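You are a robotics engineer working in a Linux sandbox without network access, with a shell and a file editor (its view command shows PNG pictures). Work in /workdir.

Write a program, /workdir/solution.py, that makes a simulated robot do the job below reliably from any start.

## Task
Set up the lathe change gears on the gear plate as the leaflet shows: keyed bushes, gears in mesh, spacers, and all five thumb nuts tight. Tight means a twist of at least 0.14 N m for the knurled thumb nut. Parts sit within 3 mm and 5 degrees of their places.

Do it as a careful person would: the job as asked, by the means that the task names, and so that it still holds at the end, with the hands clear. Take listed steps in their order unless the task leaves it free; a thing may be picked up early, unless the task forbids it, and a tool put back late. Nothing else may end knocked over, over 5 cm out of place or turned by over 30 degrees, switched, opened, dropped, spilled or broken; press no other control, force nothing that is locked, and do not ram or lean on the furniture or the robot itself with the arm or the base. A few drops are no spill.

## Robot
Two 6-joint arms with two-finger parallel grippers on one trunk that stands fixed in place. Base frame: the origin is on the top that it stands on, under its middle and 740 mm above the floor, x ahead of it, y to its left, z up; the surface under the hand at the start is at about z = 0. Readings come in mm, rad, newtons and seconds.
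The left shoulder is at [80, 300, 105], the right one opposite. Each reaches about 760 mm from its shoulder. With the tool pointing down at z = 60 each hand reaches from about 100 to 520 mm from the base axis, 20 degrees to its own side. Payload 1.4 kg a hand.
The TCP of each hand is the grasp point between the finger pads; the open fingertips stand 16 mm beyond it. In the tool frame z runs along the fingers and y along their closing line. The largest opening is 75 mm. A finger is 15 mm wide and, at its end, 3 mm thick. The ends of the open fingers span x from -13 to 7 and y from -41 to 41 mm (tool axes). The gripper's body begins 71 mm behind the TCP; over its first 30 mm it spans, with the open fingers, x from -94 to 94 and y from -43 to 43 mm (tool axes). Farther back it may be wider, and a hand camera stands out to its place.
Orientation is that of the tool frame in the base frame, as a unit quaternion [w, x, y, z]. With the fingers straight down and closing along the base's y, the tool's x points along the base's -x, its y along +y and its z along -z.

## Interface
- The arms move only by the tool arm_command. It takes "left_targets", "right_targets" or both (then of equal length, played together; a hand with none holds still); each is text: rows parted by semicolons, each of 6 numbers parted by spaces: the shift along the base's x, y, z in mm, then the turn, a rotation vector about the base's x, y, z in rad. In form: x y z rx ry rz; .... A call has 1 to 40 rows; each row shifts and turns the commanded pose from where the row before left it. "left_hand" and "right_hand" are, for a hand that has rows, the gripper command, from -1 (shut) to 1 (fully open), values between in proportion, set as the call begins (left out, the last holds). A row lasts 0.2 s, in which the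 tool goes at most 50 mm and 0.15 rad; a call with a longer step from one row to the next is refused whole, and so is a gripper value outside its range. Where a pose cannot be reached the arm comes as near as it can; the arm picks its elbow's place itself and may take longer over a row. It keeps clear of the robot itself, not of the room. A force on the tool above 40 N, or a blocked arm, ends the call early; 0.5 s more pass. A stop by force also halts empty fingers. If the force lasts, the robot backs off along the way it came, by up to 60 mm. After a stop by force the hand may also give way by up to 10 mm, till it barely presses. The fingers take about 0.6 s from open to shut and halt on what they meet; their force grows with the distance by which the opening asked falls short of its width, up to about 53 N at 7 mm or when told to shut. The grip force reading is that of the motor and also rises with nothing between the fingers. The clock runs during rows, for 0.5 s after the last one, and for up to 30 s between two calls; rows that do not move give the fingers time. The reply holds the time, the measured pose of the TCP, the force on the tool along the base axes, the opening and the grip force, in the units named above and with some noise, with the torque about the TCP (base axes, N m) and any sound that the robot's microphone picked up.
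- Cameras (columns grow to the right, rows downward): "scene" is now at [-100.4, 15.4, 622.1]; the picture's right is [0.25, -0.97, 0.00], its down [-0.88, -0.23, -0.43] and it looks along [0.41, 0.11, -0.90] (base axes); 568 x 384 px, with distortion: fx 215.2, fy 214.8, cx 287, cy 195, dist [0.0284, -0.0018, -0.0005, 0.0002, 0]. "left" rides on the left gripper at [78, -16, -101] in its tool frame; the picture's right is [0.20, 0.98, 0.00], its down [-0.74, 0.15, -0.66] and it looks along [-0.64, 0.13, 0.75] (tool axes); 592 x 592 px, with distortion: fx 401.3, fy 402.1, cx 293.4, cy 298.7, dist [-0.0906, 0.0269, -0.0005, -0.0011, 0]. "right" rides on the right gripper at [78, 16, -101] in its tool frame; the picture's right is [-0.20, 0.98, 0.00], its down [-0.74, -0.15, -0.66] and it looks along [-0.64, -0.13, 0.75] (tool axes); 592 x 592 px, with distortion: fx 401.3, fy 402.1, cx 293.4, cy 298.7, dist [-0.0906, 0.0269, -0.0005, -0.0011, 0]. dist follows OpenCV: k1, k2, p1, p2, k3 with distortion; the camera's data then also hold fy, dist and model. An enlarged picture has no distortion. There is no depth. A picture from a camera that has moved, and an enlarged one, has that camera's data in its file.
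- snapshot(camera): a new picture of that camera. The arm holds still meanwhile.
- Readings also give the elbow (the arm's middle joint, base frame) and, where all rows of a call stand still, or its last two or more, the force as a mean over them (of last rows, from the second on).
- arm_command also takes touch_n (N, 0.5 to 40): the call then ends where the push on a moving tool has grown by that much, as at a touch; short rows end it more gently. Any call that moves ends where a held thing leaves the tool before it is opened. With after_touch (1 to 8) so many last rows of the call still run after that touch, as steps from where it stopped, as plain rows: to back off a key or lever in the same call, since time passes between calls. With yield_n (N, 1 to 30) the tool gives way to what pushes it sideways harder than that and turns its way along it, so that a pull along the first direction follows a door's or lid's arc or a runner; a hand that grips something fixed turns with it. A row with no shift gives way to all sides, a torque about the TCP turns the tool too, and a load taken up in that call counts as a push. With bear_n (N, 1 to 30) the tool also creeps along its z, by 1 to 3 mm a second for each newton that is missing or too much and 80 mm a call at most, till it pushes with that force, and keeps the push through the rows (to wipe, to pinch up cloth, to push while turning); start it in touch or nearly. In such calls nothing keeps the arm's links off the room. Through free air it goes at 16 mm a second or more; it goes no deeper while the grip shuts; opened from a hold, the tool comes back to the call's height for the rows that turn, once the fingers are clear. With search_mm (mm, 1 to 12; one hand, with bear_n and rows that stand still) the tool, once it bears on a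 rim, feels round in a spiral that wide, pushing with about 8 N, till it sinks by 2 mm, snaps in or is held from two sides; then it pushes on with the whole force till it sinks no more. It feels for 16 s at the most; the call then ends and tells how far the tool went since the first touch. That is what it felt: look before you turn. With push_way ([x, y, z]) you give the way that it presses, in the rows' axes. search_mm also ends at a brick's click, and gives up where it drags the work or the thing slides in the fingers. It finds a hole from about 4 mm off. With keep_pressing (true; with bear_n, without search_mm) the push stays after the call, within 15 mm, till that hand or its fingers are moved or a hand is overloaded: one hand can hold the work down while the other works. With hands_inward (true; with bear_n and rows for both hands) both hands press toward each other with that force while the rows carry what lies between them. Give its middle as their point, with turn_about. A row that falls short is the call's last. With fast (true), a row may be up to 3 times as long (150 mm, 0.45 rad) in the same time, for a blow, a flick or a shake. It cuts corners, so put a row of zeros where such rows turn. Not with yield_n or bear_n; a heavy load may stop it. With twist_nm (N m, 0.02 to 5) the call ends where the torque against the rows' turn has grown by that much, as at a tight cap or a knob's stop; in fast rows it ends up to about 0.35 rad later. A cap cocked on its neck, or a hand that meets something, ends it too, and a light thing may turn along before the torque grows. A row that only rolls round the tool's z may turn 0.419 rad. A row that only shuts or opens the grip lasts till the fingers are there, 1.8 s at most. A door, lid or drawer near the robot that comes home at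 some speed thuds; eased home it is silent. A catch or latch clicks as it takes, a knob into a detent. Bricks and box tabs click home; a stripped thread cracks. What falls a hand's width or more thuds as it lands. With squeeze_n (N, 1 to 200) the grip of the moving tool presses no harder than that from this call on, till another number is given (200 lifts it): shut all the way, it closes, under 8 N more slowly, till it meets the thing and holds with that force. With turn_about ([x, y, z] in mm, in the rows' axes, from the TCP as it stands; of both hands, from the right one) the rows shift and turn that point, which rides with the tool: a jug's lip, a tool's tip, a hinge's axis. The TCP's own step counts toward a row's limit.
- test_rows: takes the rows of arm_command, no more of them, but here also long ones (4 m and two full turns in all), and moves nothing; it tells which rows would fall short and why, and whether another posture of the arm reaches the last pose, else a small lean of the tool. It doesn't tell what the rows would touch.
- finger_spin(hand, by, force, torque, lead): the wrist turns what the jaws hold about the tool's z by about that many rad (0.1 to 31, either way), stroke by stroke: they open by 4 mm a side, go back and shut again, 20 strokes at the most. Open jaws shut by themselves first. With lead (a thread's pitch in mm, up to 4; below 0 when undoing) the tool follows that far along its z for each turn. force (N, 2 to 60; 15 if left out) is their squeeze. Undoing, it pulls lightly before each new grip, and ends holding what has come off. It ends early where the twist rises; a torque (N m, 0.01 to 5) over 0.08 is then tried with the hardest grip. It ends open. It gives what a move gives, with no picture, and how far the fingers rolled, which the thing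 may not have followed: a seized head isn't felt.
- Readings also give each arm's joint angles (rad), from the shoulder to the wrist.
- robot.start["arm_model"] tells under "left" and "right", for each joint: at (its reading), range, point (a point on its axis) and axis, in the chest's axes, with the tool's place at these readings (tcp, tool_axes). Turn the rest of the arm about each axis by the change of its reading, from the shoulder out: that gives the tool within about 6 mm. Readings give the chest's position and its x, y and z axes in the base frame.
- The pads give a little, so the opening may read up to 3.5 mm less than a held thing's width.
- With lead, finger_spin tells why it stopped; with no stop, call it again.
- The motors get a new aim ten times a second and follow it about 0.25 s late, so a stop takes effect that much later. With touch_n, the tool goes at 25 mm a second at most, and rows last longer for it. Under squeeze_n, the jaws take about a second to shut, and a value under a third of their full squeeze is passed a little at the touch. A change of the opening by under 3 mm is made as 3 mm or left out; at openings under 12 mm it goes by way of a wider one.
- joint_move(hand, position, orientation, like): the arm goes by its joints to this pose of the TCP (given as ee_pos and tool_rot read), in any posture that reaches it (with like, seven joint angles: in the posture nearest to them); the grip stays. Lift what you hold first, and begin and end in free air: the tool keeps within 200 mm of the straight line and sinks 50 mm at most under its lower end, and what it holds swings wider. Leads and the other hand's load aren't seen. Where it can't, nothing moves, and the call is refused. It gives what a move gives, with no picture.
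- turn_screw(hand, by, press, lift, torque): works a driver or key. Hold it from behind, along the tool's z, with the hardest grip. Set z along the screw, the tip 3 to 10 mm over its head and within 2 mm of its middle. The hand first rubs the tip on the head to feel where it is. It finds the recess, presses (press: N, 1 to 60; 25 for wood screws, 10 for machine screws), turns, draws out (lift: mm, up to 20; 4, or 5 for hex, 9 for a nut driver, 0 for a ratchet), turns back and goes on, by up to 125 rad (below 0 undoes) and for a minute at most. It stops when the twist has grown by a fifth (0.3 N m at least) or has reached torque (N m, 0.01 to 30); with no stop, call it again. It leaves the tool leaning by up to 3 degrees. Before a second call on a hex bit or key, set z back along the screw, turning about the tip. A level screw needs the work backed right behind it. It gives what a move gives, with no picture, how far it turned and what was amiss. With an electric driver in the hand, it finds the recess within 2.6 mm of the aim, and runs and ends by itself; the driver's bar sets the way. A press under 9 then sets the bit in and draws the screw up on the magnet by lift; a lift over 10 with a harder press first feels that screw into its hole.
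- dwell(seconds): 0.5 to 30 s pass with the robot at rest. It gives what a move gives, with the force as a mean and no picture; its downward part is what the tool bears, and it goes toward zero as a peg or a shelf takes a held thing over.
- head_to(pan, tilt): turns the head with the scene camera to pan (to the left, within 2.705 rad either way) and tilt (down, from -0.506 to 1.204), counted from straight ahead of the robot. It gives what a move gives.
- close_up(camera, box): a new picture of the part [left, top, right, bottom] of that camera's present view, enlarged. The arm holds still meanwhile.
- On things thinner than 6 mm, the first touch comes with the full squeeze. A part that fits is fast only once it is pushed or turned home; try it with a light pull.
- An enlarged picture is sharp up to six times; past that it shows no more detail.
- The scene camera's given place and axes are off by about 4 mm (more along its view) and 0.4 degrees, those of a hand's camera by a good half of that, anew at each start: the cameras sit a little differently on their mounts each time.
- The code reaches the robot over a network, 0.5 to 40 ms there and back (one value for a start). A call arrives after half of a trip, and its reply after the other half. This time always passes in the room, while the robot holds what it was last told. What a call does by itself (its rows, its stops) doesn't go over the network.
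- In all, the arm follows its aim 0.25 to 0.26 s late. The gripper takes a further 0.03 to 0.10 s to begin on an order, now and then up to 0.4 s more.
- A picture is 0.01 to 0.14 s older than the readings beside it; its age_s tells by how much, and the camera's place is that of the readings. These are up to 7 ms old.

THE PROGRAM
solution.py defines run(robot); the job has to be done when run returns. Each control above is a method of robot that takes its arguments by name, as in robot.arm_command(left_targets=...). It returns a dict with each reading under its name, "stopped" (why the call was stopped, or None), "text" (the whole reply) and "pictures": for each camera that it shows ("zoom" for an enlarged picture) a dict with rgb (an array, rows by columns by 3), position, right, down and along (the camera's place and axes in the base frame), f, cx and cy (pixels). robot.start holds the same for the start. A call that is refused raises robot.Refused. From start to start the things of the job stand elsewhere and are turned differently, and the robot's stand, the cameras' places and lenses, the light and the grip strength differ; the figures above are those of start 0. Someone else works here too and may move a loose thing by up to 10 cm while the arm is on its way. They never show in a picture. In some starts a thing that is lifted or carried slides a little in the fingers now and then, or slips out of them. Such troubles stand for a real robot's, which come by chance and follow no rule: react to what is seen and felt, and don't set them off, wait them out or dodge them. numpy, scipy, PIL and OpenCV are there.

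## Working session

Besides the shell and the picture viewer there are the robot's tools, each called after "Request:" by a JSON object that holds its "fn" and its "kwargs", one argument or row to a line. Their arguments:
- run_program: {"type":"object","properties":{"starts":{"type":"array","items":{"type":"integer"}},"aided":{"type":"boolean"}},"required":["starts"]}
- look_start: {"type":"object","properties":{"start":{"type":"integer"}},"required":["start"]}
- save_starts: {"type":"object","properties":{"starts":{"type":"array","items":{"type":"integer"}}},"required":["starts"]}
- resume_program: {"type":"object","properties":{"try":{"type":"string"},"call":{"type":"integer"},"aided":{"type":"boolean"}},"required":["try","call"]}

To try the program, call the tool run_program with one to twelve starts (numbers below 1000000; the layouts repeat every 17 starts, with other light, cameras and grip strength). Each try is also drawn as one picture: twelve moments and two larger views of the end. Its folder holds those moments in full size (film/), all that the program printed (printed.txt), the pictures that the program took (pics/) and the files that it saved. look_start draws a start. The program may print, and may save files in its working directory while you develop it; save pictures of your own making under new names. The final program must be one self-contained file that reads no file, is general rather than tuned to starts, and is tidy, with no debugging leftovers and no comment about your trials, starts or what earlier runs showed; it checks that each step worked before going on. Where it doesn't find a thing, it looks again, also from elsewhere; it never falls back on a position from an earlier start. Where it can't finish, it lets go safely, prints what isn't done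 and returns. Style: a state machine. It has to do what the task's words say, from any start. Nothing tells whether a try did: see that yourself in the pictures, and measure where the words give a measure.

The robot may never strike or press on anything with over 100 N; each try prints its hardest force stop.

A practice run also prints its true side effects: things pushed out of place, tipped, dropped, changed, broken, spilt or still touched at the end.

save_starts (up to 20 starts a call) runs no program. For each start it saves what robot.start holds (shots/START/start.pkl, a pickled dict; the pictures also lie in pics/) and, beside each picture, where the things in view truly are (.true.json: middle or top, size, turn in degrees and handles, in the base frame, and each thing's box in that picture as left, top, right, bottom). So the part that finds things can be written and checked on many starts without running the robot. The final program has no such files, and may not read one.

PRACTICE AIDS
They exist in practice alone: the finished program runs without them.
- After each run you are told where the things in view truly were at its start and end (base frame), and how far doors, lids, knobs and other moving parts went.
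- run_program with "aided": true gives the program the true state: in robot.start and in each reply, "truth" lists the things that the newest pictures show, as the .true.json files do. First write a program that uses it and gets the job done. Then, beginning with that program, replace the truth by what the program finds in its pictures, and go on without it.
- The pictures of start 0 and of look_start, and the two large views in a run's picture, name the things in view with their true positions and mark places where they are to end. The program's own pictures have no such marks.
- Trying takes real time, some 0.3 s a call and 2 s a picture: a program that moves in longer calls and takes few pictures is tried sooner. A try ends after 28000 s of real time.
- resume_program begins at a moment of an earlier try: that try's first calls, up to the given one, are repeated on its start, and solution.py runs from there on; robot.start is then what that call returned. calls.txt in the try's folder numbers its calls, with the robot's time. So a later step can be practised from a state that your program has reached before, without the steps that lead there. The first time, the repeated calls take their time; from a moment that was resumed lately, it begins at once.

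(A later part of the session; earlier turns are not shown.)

Request:
{"fn": "run_program", "kwargs": {
  "starts": [170,171,172,177,178,179,180,182,183]
}}

```text
start 170: the program ran to its end; ended at 2484 s after 1405 calls; force stops 0; side effects: none; picture: runs/031_start170/film.png
truly, at the start (base frame, mm): keyed bush middle [294.0, -270.0, 14.0], turned -38.0 degrees; change gear middle [128.0, 513.0, 6.0], turned 17.0 degrees; gear spacer middle [378.0, -91.0, 6.0], turned 87.0 degrees; keyed bush middle [387.0, -207.0, 14.0], turned -148.0 degrees; change gear middle [441.0, 376.0, 6.0], turned 164.0 degrees; gear spacer middle [294.0, -90.0, 6.0], turned -117.0 degrees; keyed bush middle [444.0, 37.0, 14.0], turned -105.0 degrees; change gear middle [439.0, 157.0, 6.0], turned -119.0 degrees; change gear middle [256.0, 390.0, 6.0], turned -91.0 degrees; keyed bush middle [347.0, -283.0, 14.0], turned 150.0 degrees; change gear middle [321.0, 595.0, 6.0], turned -90.0 degrees; change gear middle [543.0, 391.0, 6.0], turned 28.0 degrees; keyed bush middle [460.0, -267.0, 14.0], turned 157.0 degrees; change gear middle [443.0, 542.0, 6.0], turned -8.0 degrees; gear spacer middle [412.0, -157.0, 6.0], turned 19.0 degrees; knurled thumb nut middle [139.0, -70.0, 8.0], turned -176.0 degrees
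truly, at the end (base frame, mm): change gear middle [294.0, 251.0, 32.0], turned -131.0 degrees; gear spacer middle [315.0, 208.0, 43.0], turned 66.0 degrees; change gear middle [314.0, 208.0, 32.0], turned 65.0 degrees; gear spacer middle [294.0, 251.0, 43.0], turned -133.0 degrees; change gear middle [293.0, 163.0, 32.0], turned -130.0 degrees; change gear middle [293.0, 163.0, 43.0], turned -130.0 degrees; change gear middle [312.0, 113.0, 43.0], turned 173.0 degrees; keyed bush middle [292.0, 70.0, 36.0], turned 150.0 degrees; change gear middle [292.0, 70.0, 32.0], turned 149.0 degrees; gear spacer middle [292.0, 70.0, 43.0], turned 149.0 degrees; knurled thumb nut middle [293.0, 163.0, 57.0], turned -131.0 degrees; knurled thumb nut middle [292.0, 70.0, 57.0], turned 152.0 degrees; knurled thumb nut middle [314.0, 208.0, 57.0], turned 79.0 degrees; knurled thumb nut middle [312.0, 113.0, 57.0], turned 152.0 degrees; knurled thumb nut middle [294.0, 250.0, 57.0], turned 57.0 degrees
Setback: the keyed bush is not where it was
The gear train is set up.

start 171: the program ran to its end; ended at 2810 s after 1626 calls; force stops 0; side effects: none; picture: runs/031_start171/film.png
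truly, at the start (base frame, mm): keyed bush middle [460.0, -230.0, 14.0], turned 71.0 degrees; gear spacer middle [177.0, -182.0, 6.0], turned -1.0 degrees; keyed bush middle [219.0, -288.0, 14.0], turned 123.0 degrees; change gear middle [106.0, 546.0, 6.0], turned -138.0 degrees; gear spacer middle [455.0, 156.0, 6.0], turned 166.0 degrees; keyed bush middle [312.0, -231.0, 14.0], turned -49.0 degrees; change gear middle [162.0, 233.0, 6.0], turned -99.0 degrees; keyed bush middle [388.0, 13.0, 14.0], turned -176.0 degrees; change gear middle [489.0, 504.0, 6.0], turned -80.0 degrees; change gear middle [479.0, 377.0, 6.0], turned 51.0 degrees; keyed bush middle [288.0, -356.0, 14.0], turned 111.0 degrees; change gear middle [225.0, 673.0, 6.0], turned -116.0 degrees; gear spacer middle [406.0, -366.0, 6.0], turned 107.0 degrees; knurled thumb nut middle [146.0, 88.0, 8.0], turned -167.0 degrees; knurled thumb nut middle [268.0, -85.0, 8.0], turned 69.0 degrees; knurled thumb nut middle [175.0, -68.0, 8.0], turned -17.0 degrees
truly, at the end (base frame, mm): change gear middle [295.0, 251.0, 32.0], turned -175.0 degrees; gear spacer middle [315.0, 208.0, 43.0], turned 102.0 degrees; change gear middle [314.0, 208.0, 32.0], turned 104.0 degrees; gear spacer middle [294.0, 251.0, 43.0], turned -177.0 degrees; change gear middle [294.0, 163.0, 32.0], turned -96.0 degrees; change gear middle [294.0, 164.0, 43.0], turned -95.0 degrees; change gear middle [312.0, 113.0, 43.0], turned -91.0 degrees; change gear middle [292.0, 70.0, 32.0], turned -61.0 degrees; gear spacer middle [292.0, 71.0, 43.0], turned -58.0 degrees; knurled thumb nut middle [294.0, 251.0, 57.0], turned 24.0 degrees; knurled thumb nut middle [293.0, 163.0, 57.0], turned -55.0 degrees; knurled thumb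 nut middle [314.0, 208.0, 57.0], turned -114.0 degrees; knurled thumb nut middle [292.0, 70.0, 57.0], turned -144.0 degrees; knurled thumb nut middle [312.0, 113.0, 57.0], turned -135.0 degrees
Setback: the gear 25 is not where it was
The gear train is set up.

start 172: the program ran to its end; ended at 2812 s after 1577 calls; force stops 0; side effects: none; picture: runs/031_start172/film.png
truly, at the start (base frame, mm): keyed bush middle [490.0, -434.0, 14.0], turned -59.0 degrees; change gear middle [140.0, 168.0, 6.0], turned -45.0 degrees; gear spacer middle [809.0, -327.0, 6.0], turned -53.0 degrees; keyed bush middle [521.0, -241.0, 14.0], turned -98.0 degrees; change gear middle [104.0, -27.0, 6.0], turned -13.0 degrees; gear spacer middle [723.0, -389.0, 6.0], turned -175.0 degrees; change gear middle [205.0, -208.0, 6.0], turned 7.0 degrees; change gear middle [146.0, -123.0, 6.0], turned -47.0 degrees; keyed bush middle [295.0, -248.0, 14.0], turned 142.0 degrees; change gear middle [10.0, 158.0, 6.0], turned 131.0 degrees; change gear middle [224.0, 45.0, 6.0], turned 40.0 degrees; keyed bush middle [649.0, -516.0, 14.0], turned 67.0 degrees; change gear middle [308.0, 198.0, 6.0], turned -141.0 degrees; gear spacer middle [634.0, -231.0, 6.0], turned 110.0 degrees; knurled thumb nut middle [383.0, -16.0, 8.0], turned -165.0 degrees; knurled thumb nut middle [622.0, -376.0, 8.0], turned 17.0 degrees
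truly, at the end (base frame, mm): keyed bush middle [388.0, -159.0, 36.0], turned 129.0 degrees; change gear middle [279.0, -75.0, 32.0], turned -26.0 degrees; gear spacer middle [404.0, -204.0, 43.0], turned -54.0 degrees; keyed bush middle [339.0, -137.0, 36.0], turned 73.0 degrees; change gear middle [323.0, -91.0, 32.0], turned -43.0 degrees; gear spacer middle [323.0, -91.0, 43.0], turned -46.0 degrees; keyed bush middle [323.0, -91.0, 36.0], turned -45.0 degrees; change gear middle [340.0, -136.0, 32.0], turned 75.0 degrees; change gear middle [339.0, -137.0, 43.0], turned 74.0 degrees; keyed bush middle [278.0, -75.0, 36.0], turned -25.0 degrees; change gear middle [389.0, -160.0, 43.0], turned 134.0 degrees; keyed bush middle [404.0, -204.0, 36.0], turned -52.0 degrees; change gear middle [405.0, -204.0, 32.0], turned -56.0 degrees; gear spacer middle [279.0, -75.0, 43.0], turned -26.0 degrees; knurled thumb nut middle [322.0, -91.0, 57.0], turned -169.0 degrees; knurled thumb nut middle [404.0, -204.0, 57.0], turned -95.0 degrees
The gear train is set up.

start 177: the program ran to its end; ended at 2601 s after 1414 calls; force stops 0; side effects: none; picture: runs/031_start177/film.png
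truly, at the start (base frame, mm): keyed bush middle [607.0, -427.0, 14.0], turned 177.0 degrees; change gear middle [-26.0, 358.0, 6.0], turned -97.0 degrees; gear spacer middle [265.0, -253.0, 6.0], turned -98.0 degrees; change gear middle [131.0, 116.0, 6.0], turned 37.0 degrees; gear spacer middle [700.0, -244.0, 6.0], turned -69.0 degrees; keyed bush middle [361.0, -59.0, 14.0], turned -126.0 degrees; change gear middle [201.0, 319.0, 6.0], turned 117.0 degrees; change gear middle [109.0, -151.0, 6.0], turned 98.0 degrees; change gear middle [-114.0, 186.0, 6.0], turned 165.0 degrees; change gear middle [212.0, 60.0, 6.0], turned -175.0 degrees; keyed bush middle [307.0, -303.0, 14.0], turned 76.0 degrees; change gear middle [331.0, 207.0, 6.0], turned -124.0 degrees; gear spacer middle [491.0, -476.0, 6.0], turned -48.0 degrees; knurled thumb nut middle [342.0, -338.0, 8.0], turned 33.0 degrees; knurled thumb nut middle [199.0, -239.0, 8.0], turned -100.0 degrees; knurled thumb nut middle [493.0, -283.0, 8.0], turned 36.0 degrees
truly, at the end (base frame, mm): keyed bush middle [298.0, -168.0, 36.0], turned 100.0 degrees; change gear middle [172.0, -39.0, 32.0], turned -31.0 degrees; gear spacer middle [172.0, -39.0, 43.0], turned -33.0 degrees; keyed bush middle [282.0, -124.0, 36.0], turned -63.0 degrees; change gear middle [217.0, -55.0, 32.0], turned -25.0 degrees; gear spacer middle [299.0, -168.0, 43.0], turned 102.0 degrees; keyed bush middle [233.0, -101.0, 36.0], turned 145.0 degrees; change gear middle [233.0, -102.0, 32.0], turned 144.0 degrees; change gear middle [233.0, -102.0, 43.0], turned 145.0 degrees; change gear middle [282.0, -124.0, 32.0], turned -66.0 degrees; change gear middle [282.0, -124.0, 43.0], turned -61.0 degrees; change gear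 middle [298.0, -168.0, 32.0], turned 101.0 degrees; gear spacer middle [217.0, -55.0, 43.0], turned -24.0 degrees; knurled thumb nut middle [216.0, -55.0, 57.0], turned -53.0 degrees; knurled thumb nut middle [172.0, -39.0, 57.0], turned 113.0 degrees; knurled thumb nut middle [282.0, -124.0, 57.0], turned 72.0 degrees
The gear train is set up.

start 178: the program ran to its end; ended at 7824 s after 6743 calls; force stops 0; side effects: none; picture: runs/031_start178/film.png
truly, at the start (base frame, mm): keyed bush middle [398.0, -231.0, 14.0], turned -74.0 degrees; change gear middle [171.0, 349.0, 6.0], turned -7.0 degrees; gear spacer middle [254.0, -332.0, 6.0], turned -65.0 degrees; keyed bush middle [397.0, 9.0, 14.0], turned 54.0 degrees; change gear middle [468.0, 342.0, 6.0], turned -166.0 degrees; gear spacer middle [443.0, 107.0, 6.0], turned -32.0 degrees; keyed bush middle [375.0, -308.0, 14.0], turned -50.0 degrees; change gear middle [312.0, 543.0, 6.0], turned 121.0 degrees; change gear middle [145.0, 556.0, 6.0], turned 113.0 degrees; keyed bush middle [131.0, -183.0, 14.0], turned 175.0 degrees; change gear middle [425.0, 250.0, 6.0], turned -175.0 degrees; change gear middle [430.0, 542.0, 6.0], turned -7.0 degrees; keyed bush middle [157.0, -50.0, 14.0], turned 34.0 degrees; change gear middle [309.0, 384.0, 6.0], turned 41.0 degrees; gear spacer middle [263.0, -269.0, 6.0], turned -177.0 degrees; knurled thumb nut middle [188.0, 253.0, 8.0], turned -149.0 degrees
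truly, at the end (base frame, mm): keyed bush middle [292.0, 70.0, 36.0], turned -80.0 degrees; change gear middle [294.0, 250.0, 32.0], turned -124.0 degrees; gear spacer middle [314.0, 208.0, 43.0], turned 76.0 degrees; change gear middle [314.0, 208.0, 32.0], turned 74.0 degrees; gear spacer middle [294.0, 251.0, 43.0], turned -125.0 degrees; change gear middle [293.0, 163.0, 32.0], turned -110.0 degrees; change gear middle [293.0, 163.0, 43.0], turned -110.0 degrees; keyed bush middle [293.0, 163.0, 36.0], turned -108.0 degrees; change gear middle [312.0, 113.0, 32.0], turned -123.0 degrees; change gear middle [312.0, 113.0, 43.0], turned -129.0 degrees; change gear middle [292.0, 70.0, 32.0], turned -82.0 degrees; gear spacer middle [292.0, 70.0, 43.0], turned -82.0 degrees; knurled thumb nut middle [314.0, 208.0, 57.0], turned 27.0 degrees; knurled thumb nut middle [294.0, 250.0, 57.0], turned -157.0 degrees; knurled thumb nut middle [312.0, 113.0, 57.0], turned -117.0 degrees; knurled thumb nut middle [293.0, 163.0, 57.0], turned -127.0 degrees
Setback: the gear 25 is not where it was
Setback: no thumb nut is to be seen
Setback: the left arm did not get through: out of reach
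Setback: no thumb nut is to be seen
Setback: no thumb nut is to be seen
Setback: no thumb nut is to be seen
Setback: no thumb nut is to be seen
Setback: the left arm did not get through: out of reach
Setback: no thumb nut is to be seen
Setback: no thumb nut is to be seen
Setback: no thumb nut is to be seen
Setback: the left arm did not get through: out of reach
Setback: no thumb nut is to be seen
Setback: no thumb nut is to be seen
The gear train is set up.

start 179: the program ran to its end; ended at 2680 s after 1584 calls; force stops 0; side effects: none; picture: runs/031_start179/film.png
truly, at the start (base frame, mm): keyed bush middle [187.0, -43.0, 14.0], turned -92.0 degrees; change gear middle [357.0, 468.0, 6.0], turned -109.0 degrees; gear spacer middle [373.0, 72.0, 6.0], turned 146.0 degrees; keyed bush middle [-105.0, 31.0, 14.0], turned -66.0 degrees; change gear middle [634.0, 200.0, 6.0], turned -172.0 degrees; gear spacer middle [307.0, 318.0, 6.0], turned 128.0 degrees; keyed bush middle [152.0, 4.0, 14.0], turned -57.0 degrees; change gear middle [466.0, 126.0, 6.0], turned 43.0 degrees; change gear middle [509.0, 254.0, 6.0], turned 146.0 degrees; keyed bush middle [267.0, -137.0, 14.0], turned -173.0 degrees; change gear middle [614.0, 608.0, 6.0], turned -53.0 degrees; change gear middle [702.0, 384.0, 6.0], turned -29.0 degrees; keyed bush middle [56.0, -161.0, 14.0], turned 43.0 degrees; change gear middle [393.0, 385.0, 6.0], turned 156.0 degrees; gear spacer middle [69.0, 125.0, 6.0], turned 113.0 degrees; knurled thumb nut middle [436.0, 64.0, 8.0], turned 171.0 degrees
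truly, at the end (base frame, mm): change gear middle [386.0, 252.0, 32.0], turned 99.0 degrees; gear spacer middle [256.0, 126.0, 43.0], turned 176.0 degrees; keyed bush middle [256.0, 126.0, 36.0], turned 176.0 degrees; change gear middle [369.0, 208.0, 32.0], turned 109.0 degrees; gear spacer middle [369.0, 208.0, 43.0], turned 111.0 degrees; change gear middle [323.0, 191.0, 32.0], turned 32.0 degrees; change gear middle [323.0, 191.0, 43.0], turned 32.0 degrees; change gear middle [300.0, 142.0, 43.0], turned -91.0 degrees; change gear middle [256.0, 126.0, 32.0], turned 176.0 degrees; gear spacer middle [385.0, 252.0, 43.0], turned 99.0 degrees; knurled thumb nut middle [300.0, 142.0, 57.0], turned 13.0 degrees; knurled thumb nut middle [385.0, 252.0, 57.0], turned -18.0 degrees; knurled thumb nut middle [256.0, 126.0, 57.0], turned 143.0 degrees; knurled thumb nut middle [323.0, 191.0, 57.0], turned 150.0 degrees; knurled thumb nut middle [369.0, 208.0, 57.0], turned 22.0 degrees
Setback: the keyed bush is not where it was
Setback: the left arm did not get through: stopped in row 6 (left hand): the held thing left the tool; the commanded pose is now the measured one
Setback: the thumb nut slipped out
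The gear train is set up.

start 180: the program ran to its end; ended at 2785 s after 1606 calls; force stops 0; side effects: none; picture: runs/031_start180/film.png
truly, at the start (base frame, mm): keyed bush middle [467.0, -317.0, 14.0], turned -150.0 degrees; change gear middle [102.0, 164.0, 6.0], turned 145.0 degrees; gear spacer middle [415.0, -337.0, 6.0], turned 142.0 degrees; keyed bush middle [505.0, -541.0, 14.0], turned -138.0 degrees; change gear middle [165.0, 230.0, 6.0], turned 7.0 degrees; gear spacer middle [542.0, -277.0, 6.0], turned 35.0 degrees; keyed bush middle [307.0, -303.0, 14.0], turned -20.0 degrees; change gear middle [104.0, -43.0, 6.0], turned -165.0 degrees; change gear middle [55.0, 90.0, 6.0], turned -90.0 degrees; keyed bush middle [611.0, -426.0, 14.0], turned 44.0 degrees; change gear middle [233.0, 100.0, 6.0], turned -107.0 degrees; change gear middle [361.0, -43.0, 6.0], turned 128.0 degrees; keyed bush middle [648.0, -490.0, 14.0], turned 163.0 degrees; change gear middle [407.0, -144.0, 6.0], turned -121.0 degrees; gear spacer middle [587.0, -599.0, 6.0], turned 154.0 degrees; knurled thumb nut middle [632.0, -225.0, 8.0], turned -48.0 degrees
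truly, at the end (base frame, mm): keyed bush middle [243.0, -110.0, 36.0], turned -83.0 degrees; change gear middle [243.0, -110.0, 32.0], turned -86.0 degrees; gear spacer middle [242.0, -110.0, 43.0], turned -83.0 degrees; keyed bush middle [304.0, -172.0, 36.0], turned -69.0 degrees; change gear middle [287.0, -126.0, 32.0], turned -48.0 degrees; gear spacer middle [287.0, -127.0, 43.0], turned -49.0 degrees; keyed bush middle [287.0, -126.0, 36.0], turned -48.0 degrees; change gear middle [304.0, -172.0, 32.0], turned -69.0 degrees; change gear middle [304.0, -172.0, 43.0], turned -70.0 degrees; keyed bush middle [369.0, -239.0, 36.0], turned -59.0 degrees; change gear middle [353.0, -195.0, 43.0], turned 100.0 degrees; keyed bush middle [353.0, -195.0, 36.0], turned 98.0 degrees; change gear middle [369.0, -239.0, 32.0], turned -59.0 degrees; gear spacer middle [368.0, -239.0, 43.0], turned -61.0 degrees; knurled thumb nut middle [369.0, -239.0, 57.0], turned -178.0 degrees; knurled thumb nut middle [243.0, -110.0, 57.0], turned -120.0 degrees
Setback: the fingers don't get down round the keyed bush
Setback: the right arm doesn't reach that far
Setback: the gear 22 is not where it was
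The gear train is set up.

start 182: the program ran to its end; ended at 2631 s after 1464 calls; force stops 0; side effects: none; picture: runs/031_start182/film.png
truly, at the start (base frame, mm): keyed bush middle [165.0, 142.0, 14.0], turned 73.0 degrees; change gear middle [226.0, 350.0, 6.0], turned -122.0 degrees; gear spacer middle [81.0, -175.0, 6.0], turned -13.0 degrees; keyed bush middle [196.0, 69.0, 14.0], turned 122.0 degrees; change gear middle [330.0, 619.0, 6.0], turned -54.0 degrees; gear spacer middle [261.0, -207.0, 6.0], turned 121.0 degrees; change gear middle [416.0, 304.0, 6.0], turned -179.0 degrees; change gear middle [393.0, 120.0, 6.0], turned -58.0 degrees; keyed bush middle [161.0, -79.0, 14.0], turned -91.0 degrees; change gear middle [166.0, 523.0, 6.0], turned 57.0 degrees; change gear middle [396.0, 415.0, 6.0], turned -138.0 degrees; keyed bush middle [487.0, -177.0, 14.0], turned 75.0 degrees; change gear middle [551.0, 434.0, 6.0], turned -3.0 degrees; gear spacer middle [460.0, -259.0, 6.0], turned -175.0 degrees; knurled thumb nut middle [328.0, -105.0, 8.0], turned 174.0 degrees; knurled thumb nut middle [275.0, -313.0, 8.0], turned -92.0 degrees
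truly, at the end (base frame, mm): change gear middle [294.0, 251.0, 32.0], turned 156.0 degrees; gear spacer middle [292.0, 70.0, 43.0], turned 102.0 degrees; change gear middle [293.0, 163.0, 32.0], turned -93.0 degrees; change gear middle [293.0, 163.0, 43.0], turned -92.0 degrees; change gear middle [312.0, 112.0, 43.0], turned -81.0 degrees; keyed bush middle [291.0, 70.0, 36.0], turned 102.0 degrees; change gear middle [291.0, 70.0, 32.0], turned 102.0 degrees; knurled thumb nut middle [293.0, 163.0, 57.0], turned -168.0 degrees; knurled thumb nut middle [312.0, 113.0, 57.0], turned 144.0 degrees; knurled thumb nut middle [292.0, 70.0, 57.0], turned -36.0 degrees
Setback: the keyed bush is not where it was
Setback: the right arm did not get through: out of reach
The gear train is set up.

start 183: the program ran to its end; ended at 2570 s after 1487 calls; force stops 0; side effects: none; picture: runs/031_start183/film.png
truly, at the start (base frame, mm): keyed bush middle [355.0, 91.0, 14.0], turned -122.0 degrees; change gear middle [637.0, 380.0, 6.0], turned 124.0 degrees; gear spacer middle [7.0, -187.0, 6.0], turned -6.0 degrees; keyed bush middle [23.0, 104.0, 14.0], turned -151.0 degrees; change gear middle [720.0, 432.0, 6.0], turned -135.0 degrees; gear spacer middle [-88.0, -41.0, 6.0], turned -180.0 degrees; keyed bush middle [120.0, 117.0, 14.0], turned 86.0 degrees; change gear middle [431.0, 135.0, 6.0], turned 112.0 degrees; change gear middle [558.0, 284.0, 6.0], turned -118.0 degrees; keyed bush middle [240.0, 284.0, 14.0], turned -29.0 degrees; change gear middle [502.0, 381.0, 6.0], turned -24.0 degrees; change gear middle [617.0, 192.0, 6.0], turned -15.0 degrees; keyed bush middle [71.0, -127.0, 14.0], turned 156.0 degrees; change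 gear middle [678.0, 256.0, 6.0], turned -143.0 degrees; gear spacer middle [299.0, 17.0, 6.0], turned -84.0 degrees; knurled thumb nut middle [245.0, -76.0, 8.0], turned -56.0 degrees
truly, at the end (base frame, mm): change gear middle [385.0, 253.0, 32.0], turned -63.0 degrees; gear spacer middle [256.0, 126.0, 43.0], turned 17.0 degrees; change gear middle [369.0, 208.0, 32.0], turned -65.0 degrees; gear spacer middle [369.0, 207.0, 43.0], turned -67.0 degrees; change gear middle [323.0, 192.0, 32.0], turned -102.0 degrees; change gear middle [323.0, 191.0, 43.0], turned -102.0 degrees; change gear middle [300.0, 142.0, 43.0], turned -108.0 degrees; change gear middle [256.0, 126.0, 32.0], turned 16.0 degrees; gear spacer middle [385.0, 252.0, 43.0], turned -63.0 degrees; knurled thumb nut middle [323.0, 191.0, 57.0], turned -160.0 degrees; knurled thumb nut middle [385.0, 252.0, 57.0], turned -63.0 degrees; knurled thumb nut middle [256.0, 126.0, 57.0], turned -51.0 degrees; knurled thumb nut middle [369.0, 208.0, 57.0], turned -106.0 degrees; knurled thumb nut middle [300.0, 142.0, 57.0], turned -70.0 degrees
Setback: the left arm did not get through: stopped in row 5 (left hand): the held thing left the tool; the commanded pose is now the measured one
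The gear train is set up.
```

```bash
cd /workdir; cp solution.py tmp/solution_v1.py; ls runs/031_start178; ls runs/031_start178/pics | wc -l; ls runs/031_start178/film; head -c 1500 runs/031_start178/calls.txt; grep -n head_to runs/031_start178/calls.txt | cut -c1-100 | awk 'NR<60'
```

```text
calls.txt
film
film.png
pics
printed.txt
solution.py
7896
00_0s.png
01_4167s.png
02_4796s.png
03_5335s.png
04_5880s.png
05_6155s.png
06_6165s.png
07_6611s.png
08_7038s.png
09_7092s.png
10_7097s.png
11_7824s.png
1 1.4 s close_up
2 6.8 s arm_command
3 11.3 s arm_command
4 12.9 s head_to
5 12.9 s snapshot
6 13.0 s close_up
7 14.7 s head_to
8 14.7 s snapshot
9 14.8 s close_up
10 16.5 s head_to
11 16.5 s snapshot
12 16.5 s close_up
13 18.3 s head_to
14 18.3 s snapshot
15 18.3 s close_up
16 18.4 s close_up
17 21.3 s close_up
18 24.2 s close_up
19 26.0 s close_up
20 27.5 s close_up
21 28.5 s close_up
22 28.9 s close_up
23 29.4 s close_up
24 30.4 s close_up
25 32.4 s close_up
26 32.5 s close_up
27 32.7 s close_up
28 32.8 s close_up
29 33.1 s close_up
30 33.2 s close_up
31 34.0 s close_up
32 34.2 s close_up
33 34.4 s close_up
34 34.5 s close_up
35 34.6 s close_up
36 34.8 s close_up
37 34.9 s close_up
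38 35.0 s close_up
39 36.5 s head_to
40 36.5 s snapshot
41 36.5 s close_up
42 36.7 s close_up
43 36.9 s close_up
44 37.0 s close_up
45 37.1 s close_up
46 37.2 s close_up
47 37.3 s close_up
48 37.5 s close_up
49 39.8 s head_to
50 39.8 s snapshot
51 39.8 s close_up
52 39.9 s close_up
53 40.0 s close_up
54 43.1 s head_to
55 43.1 s snapshot
56 43.1 s close_up
57 45.9 s head_to
58 45.9 s snapshot
59 45.9 s close_up
60 48.9 s head_to
61 48.9 s snapshot
62 48.9 s close_up
63 54.2 s arm_command
64 56.9 s arm_command
65 56.9 s snapshot
66 56.9 s close_up
67 57.0 s snapshot
68 60.1 s arm_command
69 62.8 s arm_command
70 62.8 s snapshot
71 67.9 s arm_command
72 70.6 s arm_command
73 70.6 s snapshot
74 70.7 s test_rows
75 73.4 s arm_command
76 74.2 s arm_command
77 74.2 s close_up
78 74.7 s test_rows
79 76.4:4 12.9 s head_to
7:7 14.7 s head_to
10:10 16.5 s head_to
13:13 18.3 s head_to
39:39 36.5 s head_to
49:49 39.8 s head_to
54:54 43.1 s head_to
57:57 45.9 s head_to
60:60 48.9 s head_to
112:112 140.3 s head_to
126:126 146.8 s head_to
134:134 150.0 s head_to
466:466 700.8 s head_to
478:478 704.0 s head_to
489:489 707.0 s head_to
493:493 709.5 s head_to
496:496 712.3 s head_to
499:499 716.1 s head_to
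529:529 764.2 s head_to
542:542 769.5 s head_to
550:550 772.3 s head_to
1457:1457 2392.5 s head_to
1469:1469 2396.4 s head_to
1480:1480 2399.7 s head_to
1484:1484 2402.1 s head_to
1487:1487 2404.8 s head_to
1490:1490 2408.6 s head_to
1621:1621 2540.5 s head_to
1634:1634 2546.0 s head_to
1642:1642 2549.1 s head_to
1684:1684 2580.8 s head_to
1696:1696 2584.4 s head_to
1707:1707 2587.6 s head_to
1711:1711 2590.1 s head_to
1714:1714 2592.9 s head_to
1717:1717 2596.7 s head_to
1875:1875 2732.2 s head_to
1901:1901 2743.0 s head_to
1912:1912 2745.6 s head_to
1915:1915 2748.3 s head_to
1918:1918 2749.7 s head_to
1921:1921 2753.4 s head_to
2161:2161 2986.2 s head_to
2174:2174 2993.0 s head_to
2182:2182 2996.4 s head_to
2224:2224 3027.7 s head_to
2236:2236 3031.1 s head_to
2247:2247 3034.7 s head_to
2251:2251 3037.1 s head_to
2254:2254 3039.8 s head_to
2257:2257 3043.6 s head_to
2535:2535 3348.9 s head_to
2548:2548 3354.5 s head_to
2556:2556 3357.4 s head_to
2598:2598 3385.6 s head_to
2610:2610 3388.8 s head_to
2621:2621 3392.0 s head_to
2625:2625 3394.4 s head_to
2628:2628 3397.1 s head_to
```

View /workdir/runs/031_start178/film.png

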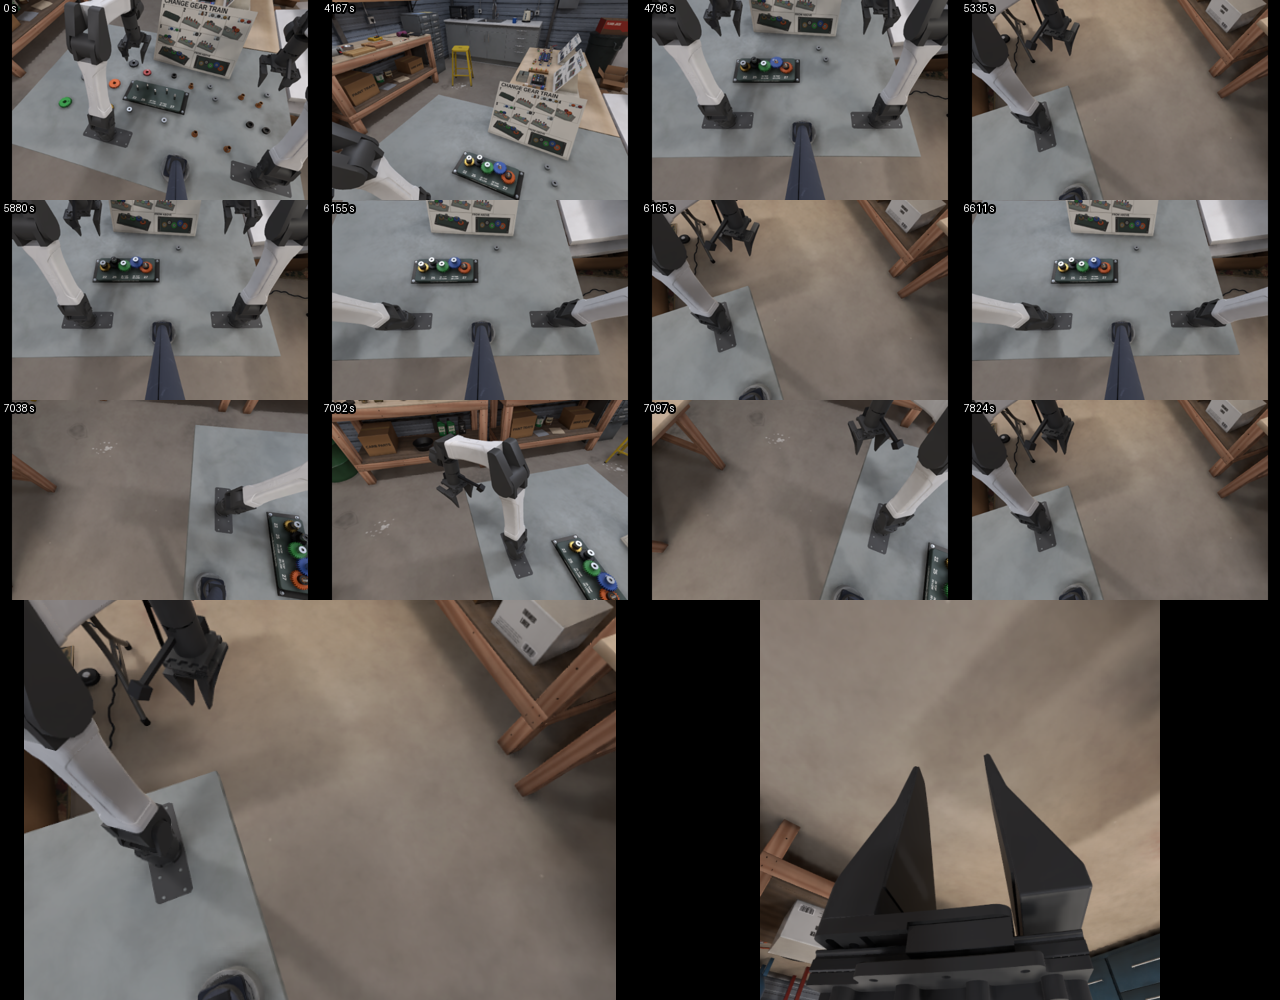

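```bash
cd /workdir; cat dev/off.py; ls runs/031_start178/pics | head -70 | tr '\n' ' '; cat runs/031_start178/pics/016_*.json | head -c 800; for s in 170 171 172 177 178 179 180 182 183; do echo; echo $s $(stat -c %y runs/031_start$s/pics/$(ls -t runs/031_start$s/pics | head -1)) ; done
```

```text
from util import *
os.chdir('/workdir')
import runner
from k_job import *
class S:
    def P(s,*a): print(*a)
runner.spy=S()
def ld(p,robot=None): return runner.load('/workdir/runs/'+p,robot)
import functools
@functools.cache
def picmap(run):
    calls=[int(l.split()[0]) for l in open(f'/workdir/runs/{run}/calls.txt') if 'snapshot' in l or 'close_up' in l]
    fs=sorted((f for f in glob.glob(f'/workdir/runs/{run}/pics/*.png') if not os.path.basename(f).startswith('000_')),key=lambda f:int(os.path.basename(f).split('_')[0]))
    return dict(zip(calls[::-1],fs[::-1]))
def drops():
    out=[]
    for s in (17,19,24,26):
        for e in pickle.load(open(f'/workdir/runs/026_start{s}/drops.pkl','rb')):
            t=[x for x in e['truth'] if e['mid'] is not None and (x['centre']==e['mid']).all()]
            e['tilt']=t[0]['tilt'] if t else None;e['s']=s;e['K']=next(k for k in KINDS if k.name==e['kind'])
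            e['views']=[(picmap(f'026_start{s}')[n],w,c) for n,w,c in e['views']];out.append(e)
    return out
000_left.json 000_left.png 000_right.json 000_right.png 000_scene.json 000_scene.png 001_zoom.json 001_zoom.png 007_scene.json 007_scene.png 008_zoom.json 008_zoom.png 010_scene.json 010_scene.png 011_zoom.json 011_zoom.png 013_scene.json 013_scene.png 014_zoom.json 014_zoom.png 016_scene.json 016_scene.png 017_zoom.json 017_zoom.png 018_zoom.json 018_zoom.png 019_zoom.json 019_zoom.png 020_zoom.json 020_zoom.png 022_zoom.json 022_zoom.png 023_zoom.json 023_zoom.png 024_zoom.json 024_zoom.png 025_zoom.json 025_zoom.png 026_zoom.json 026_zoom.png 028_zoom.json 028_zoom.png 029_zoom.json 029_zoom.png 030_zoom.json 030_zoom.png 031_zoom.json 031_zoom.png 032_zoom.json 032_zoom.png 033_zoom.json 033_zoom.png 034_zoom.json 034_zoom.png 035_zoom.json 035_zoom.png 036_zoom.json 036_zoom.png 037_zoom.json 037_zoom.png 038_zoom.json 038_zoom.png 040_zoom.json 040_zoom.png 041_zoom.json 041_zoom.png 042_zoom.json 042_zoom.png 043_zoom.json 043_zoom.png {"position": [-106.7, 18.7, 618.1], "right": [0.3318, -0.9434, 0.0], "down": [-0.8789, -0.3091, -0.3634], "along": [0.3428, 0.1206, -0.9316], "f": 297.9, "cx": 287.0, "cy": 195.0, "fy": 297.3, "dist": [0.0284, -0.0018, -0.0005, 0.0002, 0], "model": "radial", "age_s": 0.123}
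170 1970-01-01 00:00:00.000000000 +0000

171 1970-01-01 00:00:00.000000000 +0000

172 1970-01-01 00:00:00.000000000 +0000

177 1970-01-01 00:00:00.000000000 +0000

178 1970-01-01 00:00:00.000000000 +0000

179 1970-01-01 00:00:00.000000000 +0000

180 1970-01-01 00:00:00.000000000 +0000

182 1970-01-01 00:00:00.000000000 +0000

183 1970-01-01 00:00:00.000000000 +0000
```

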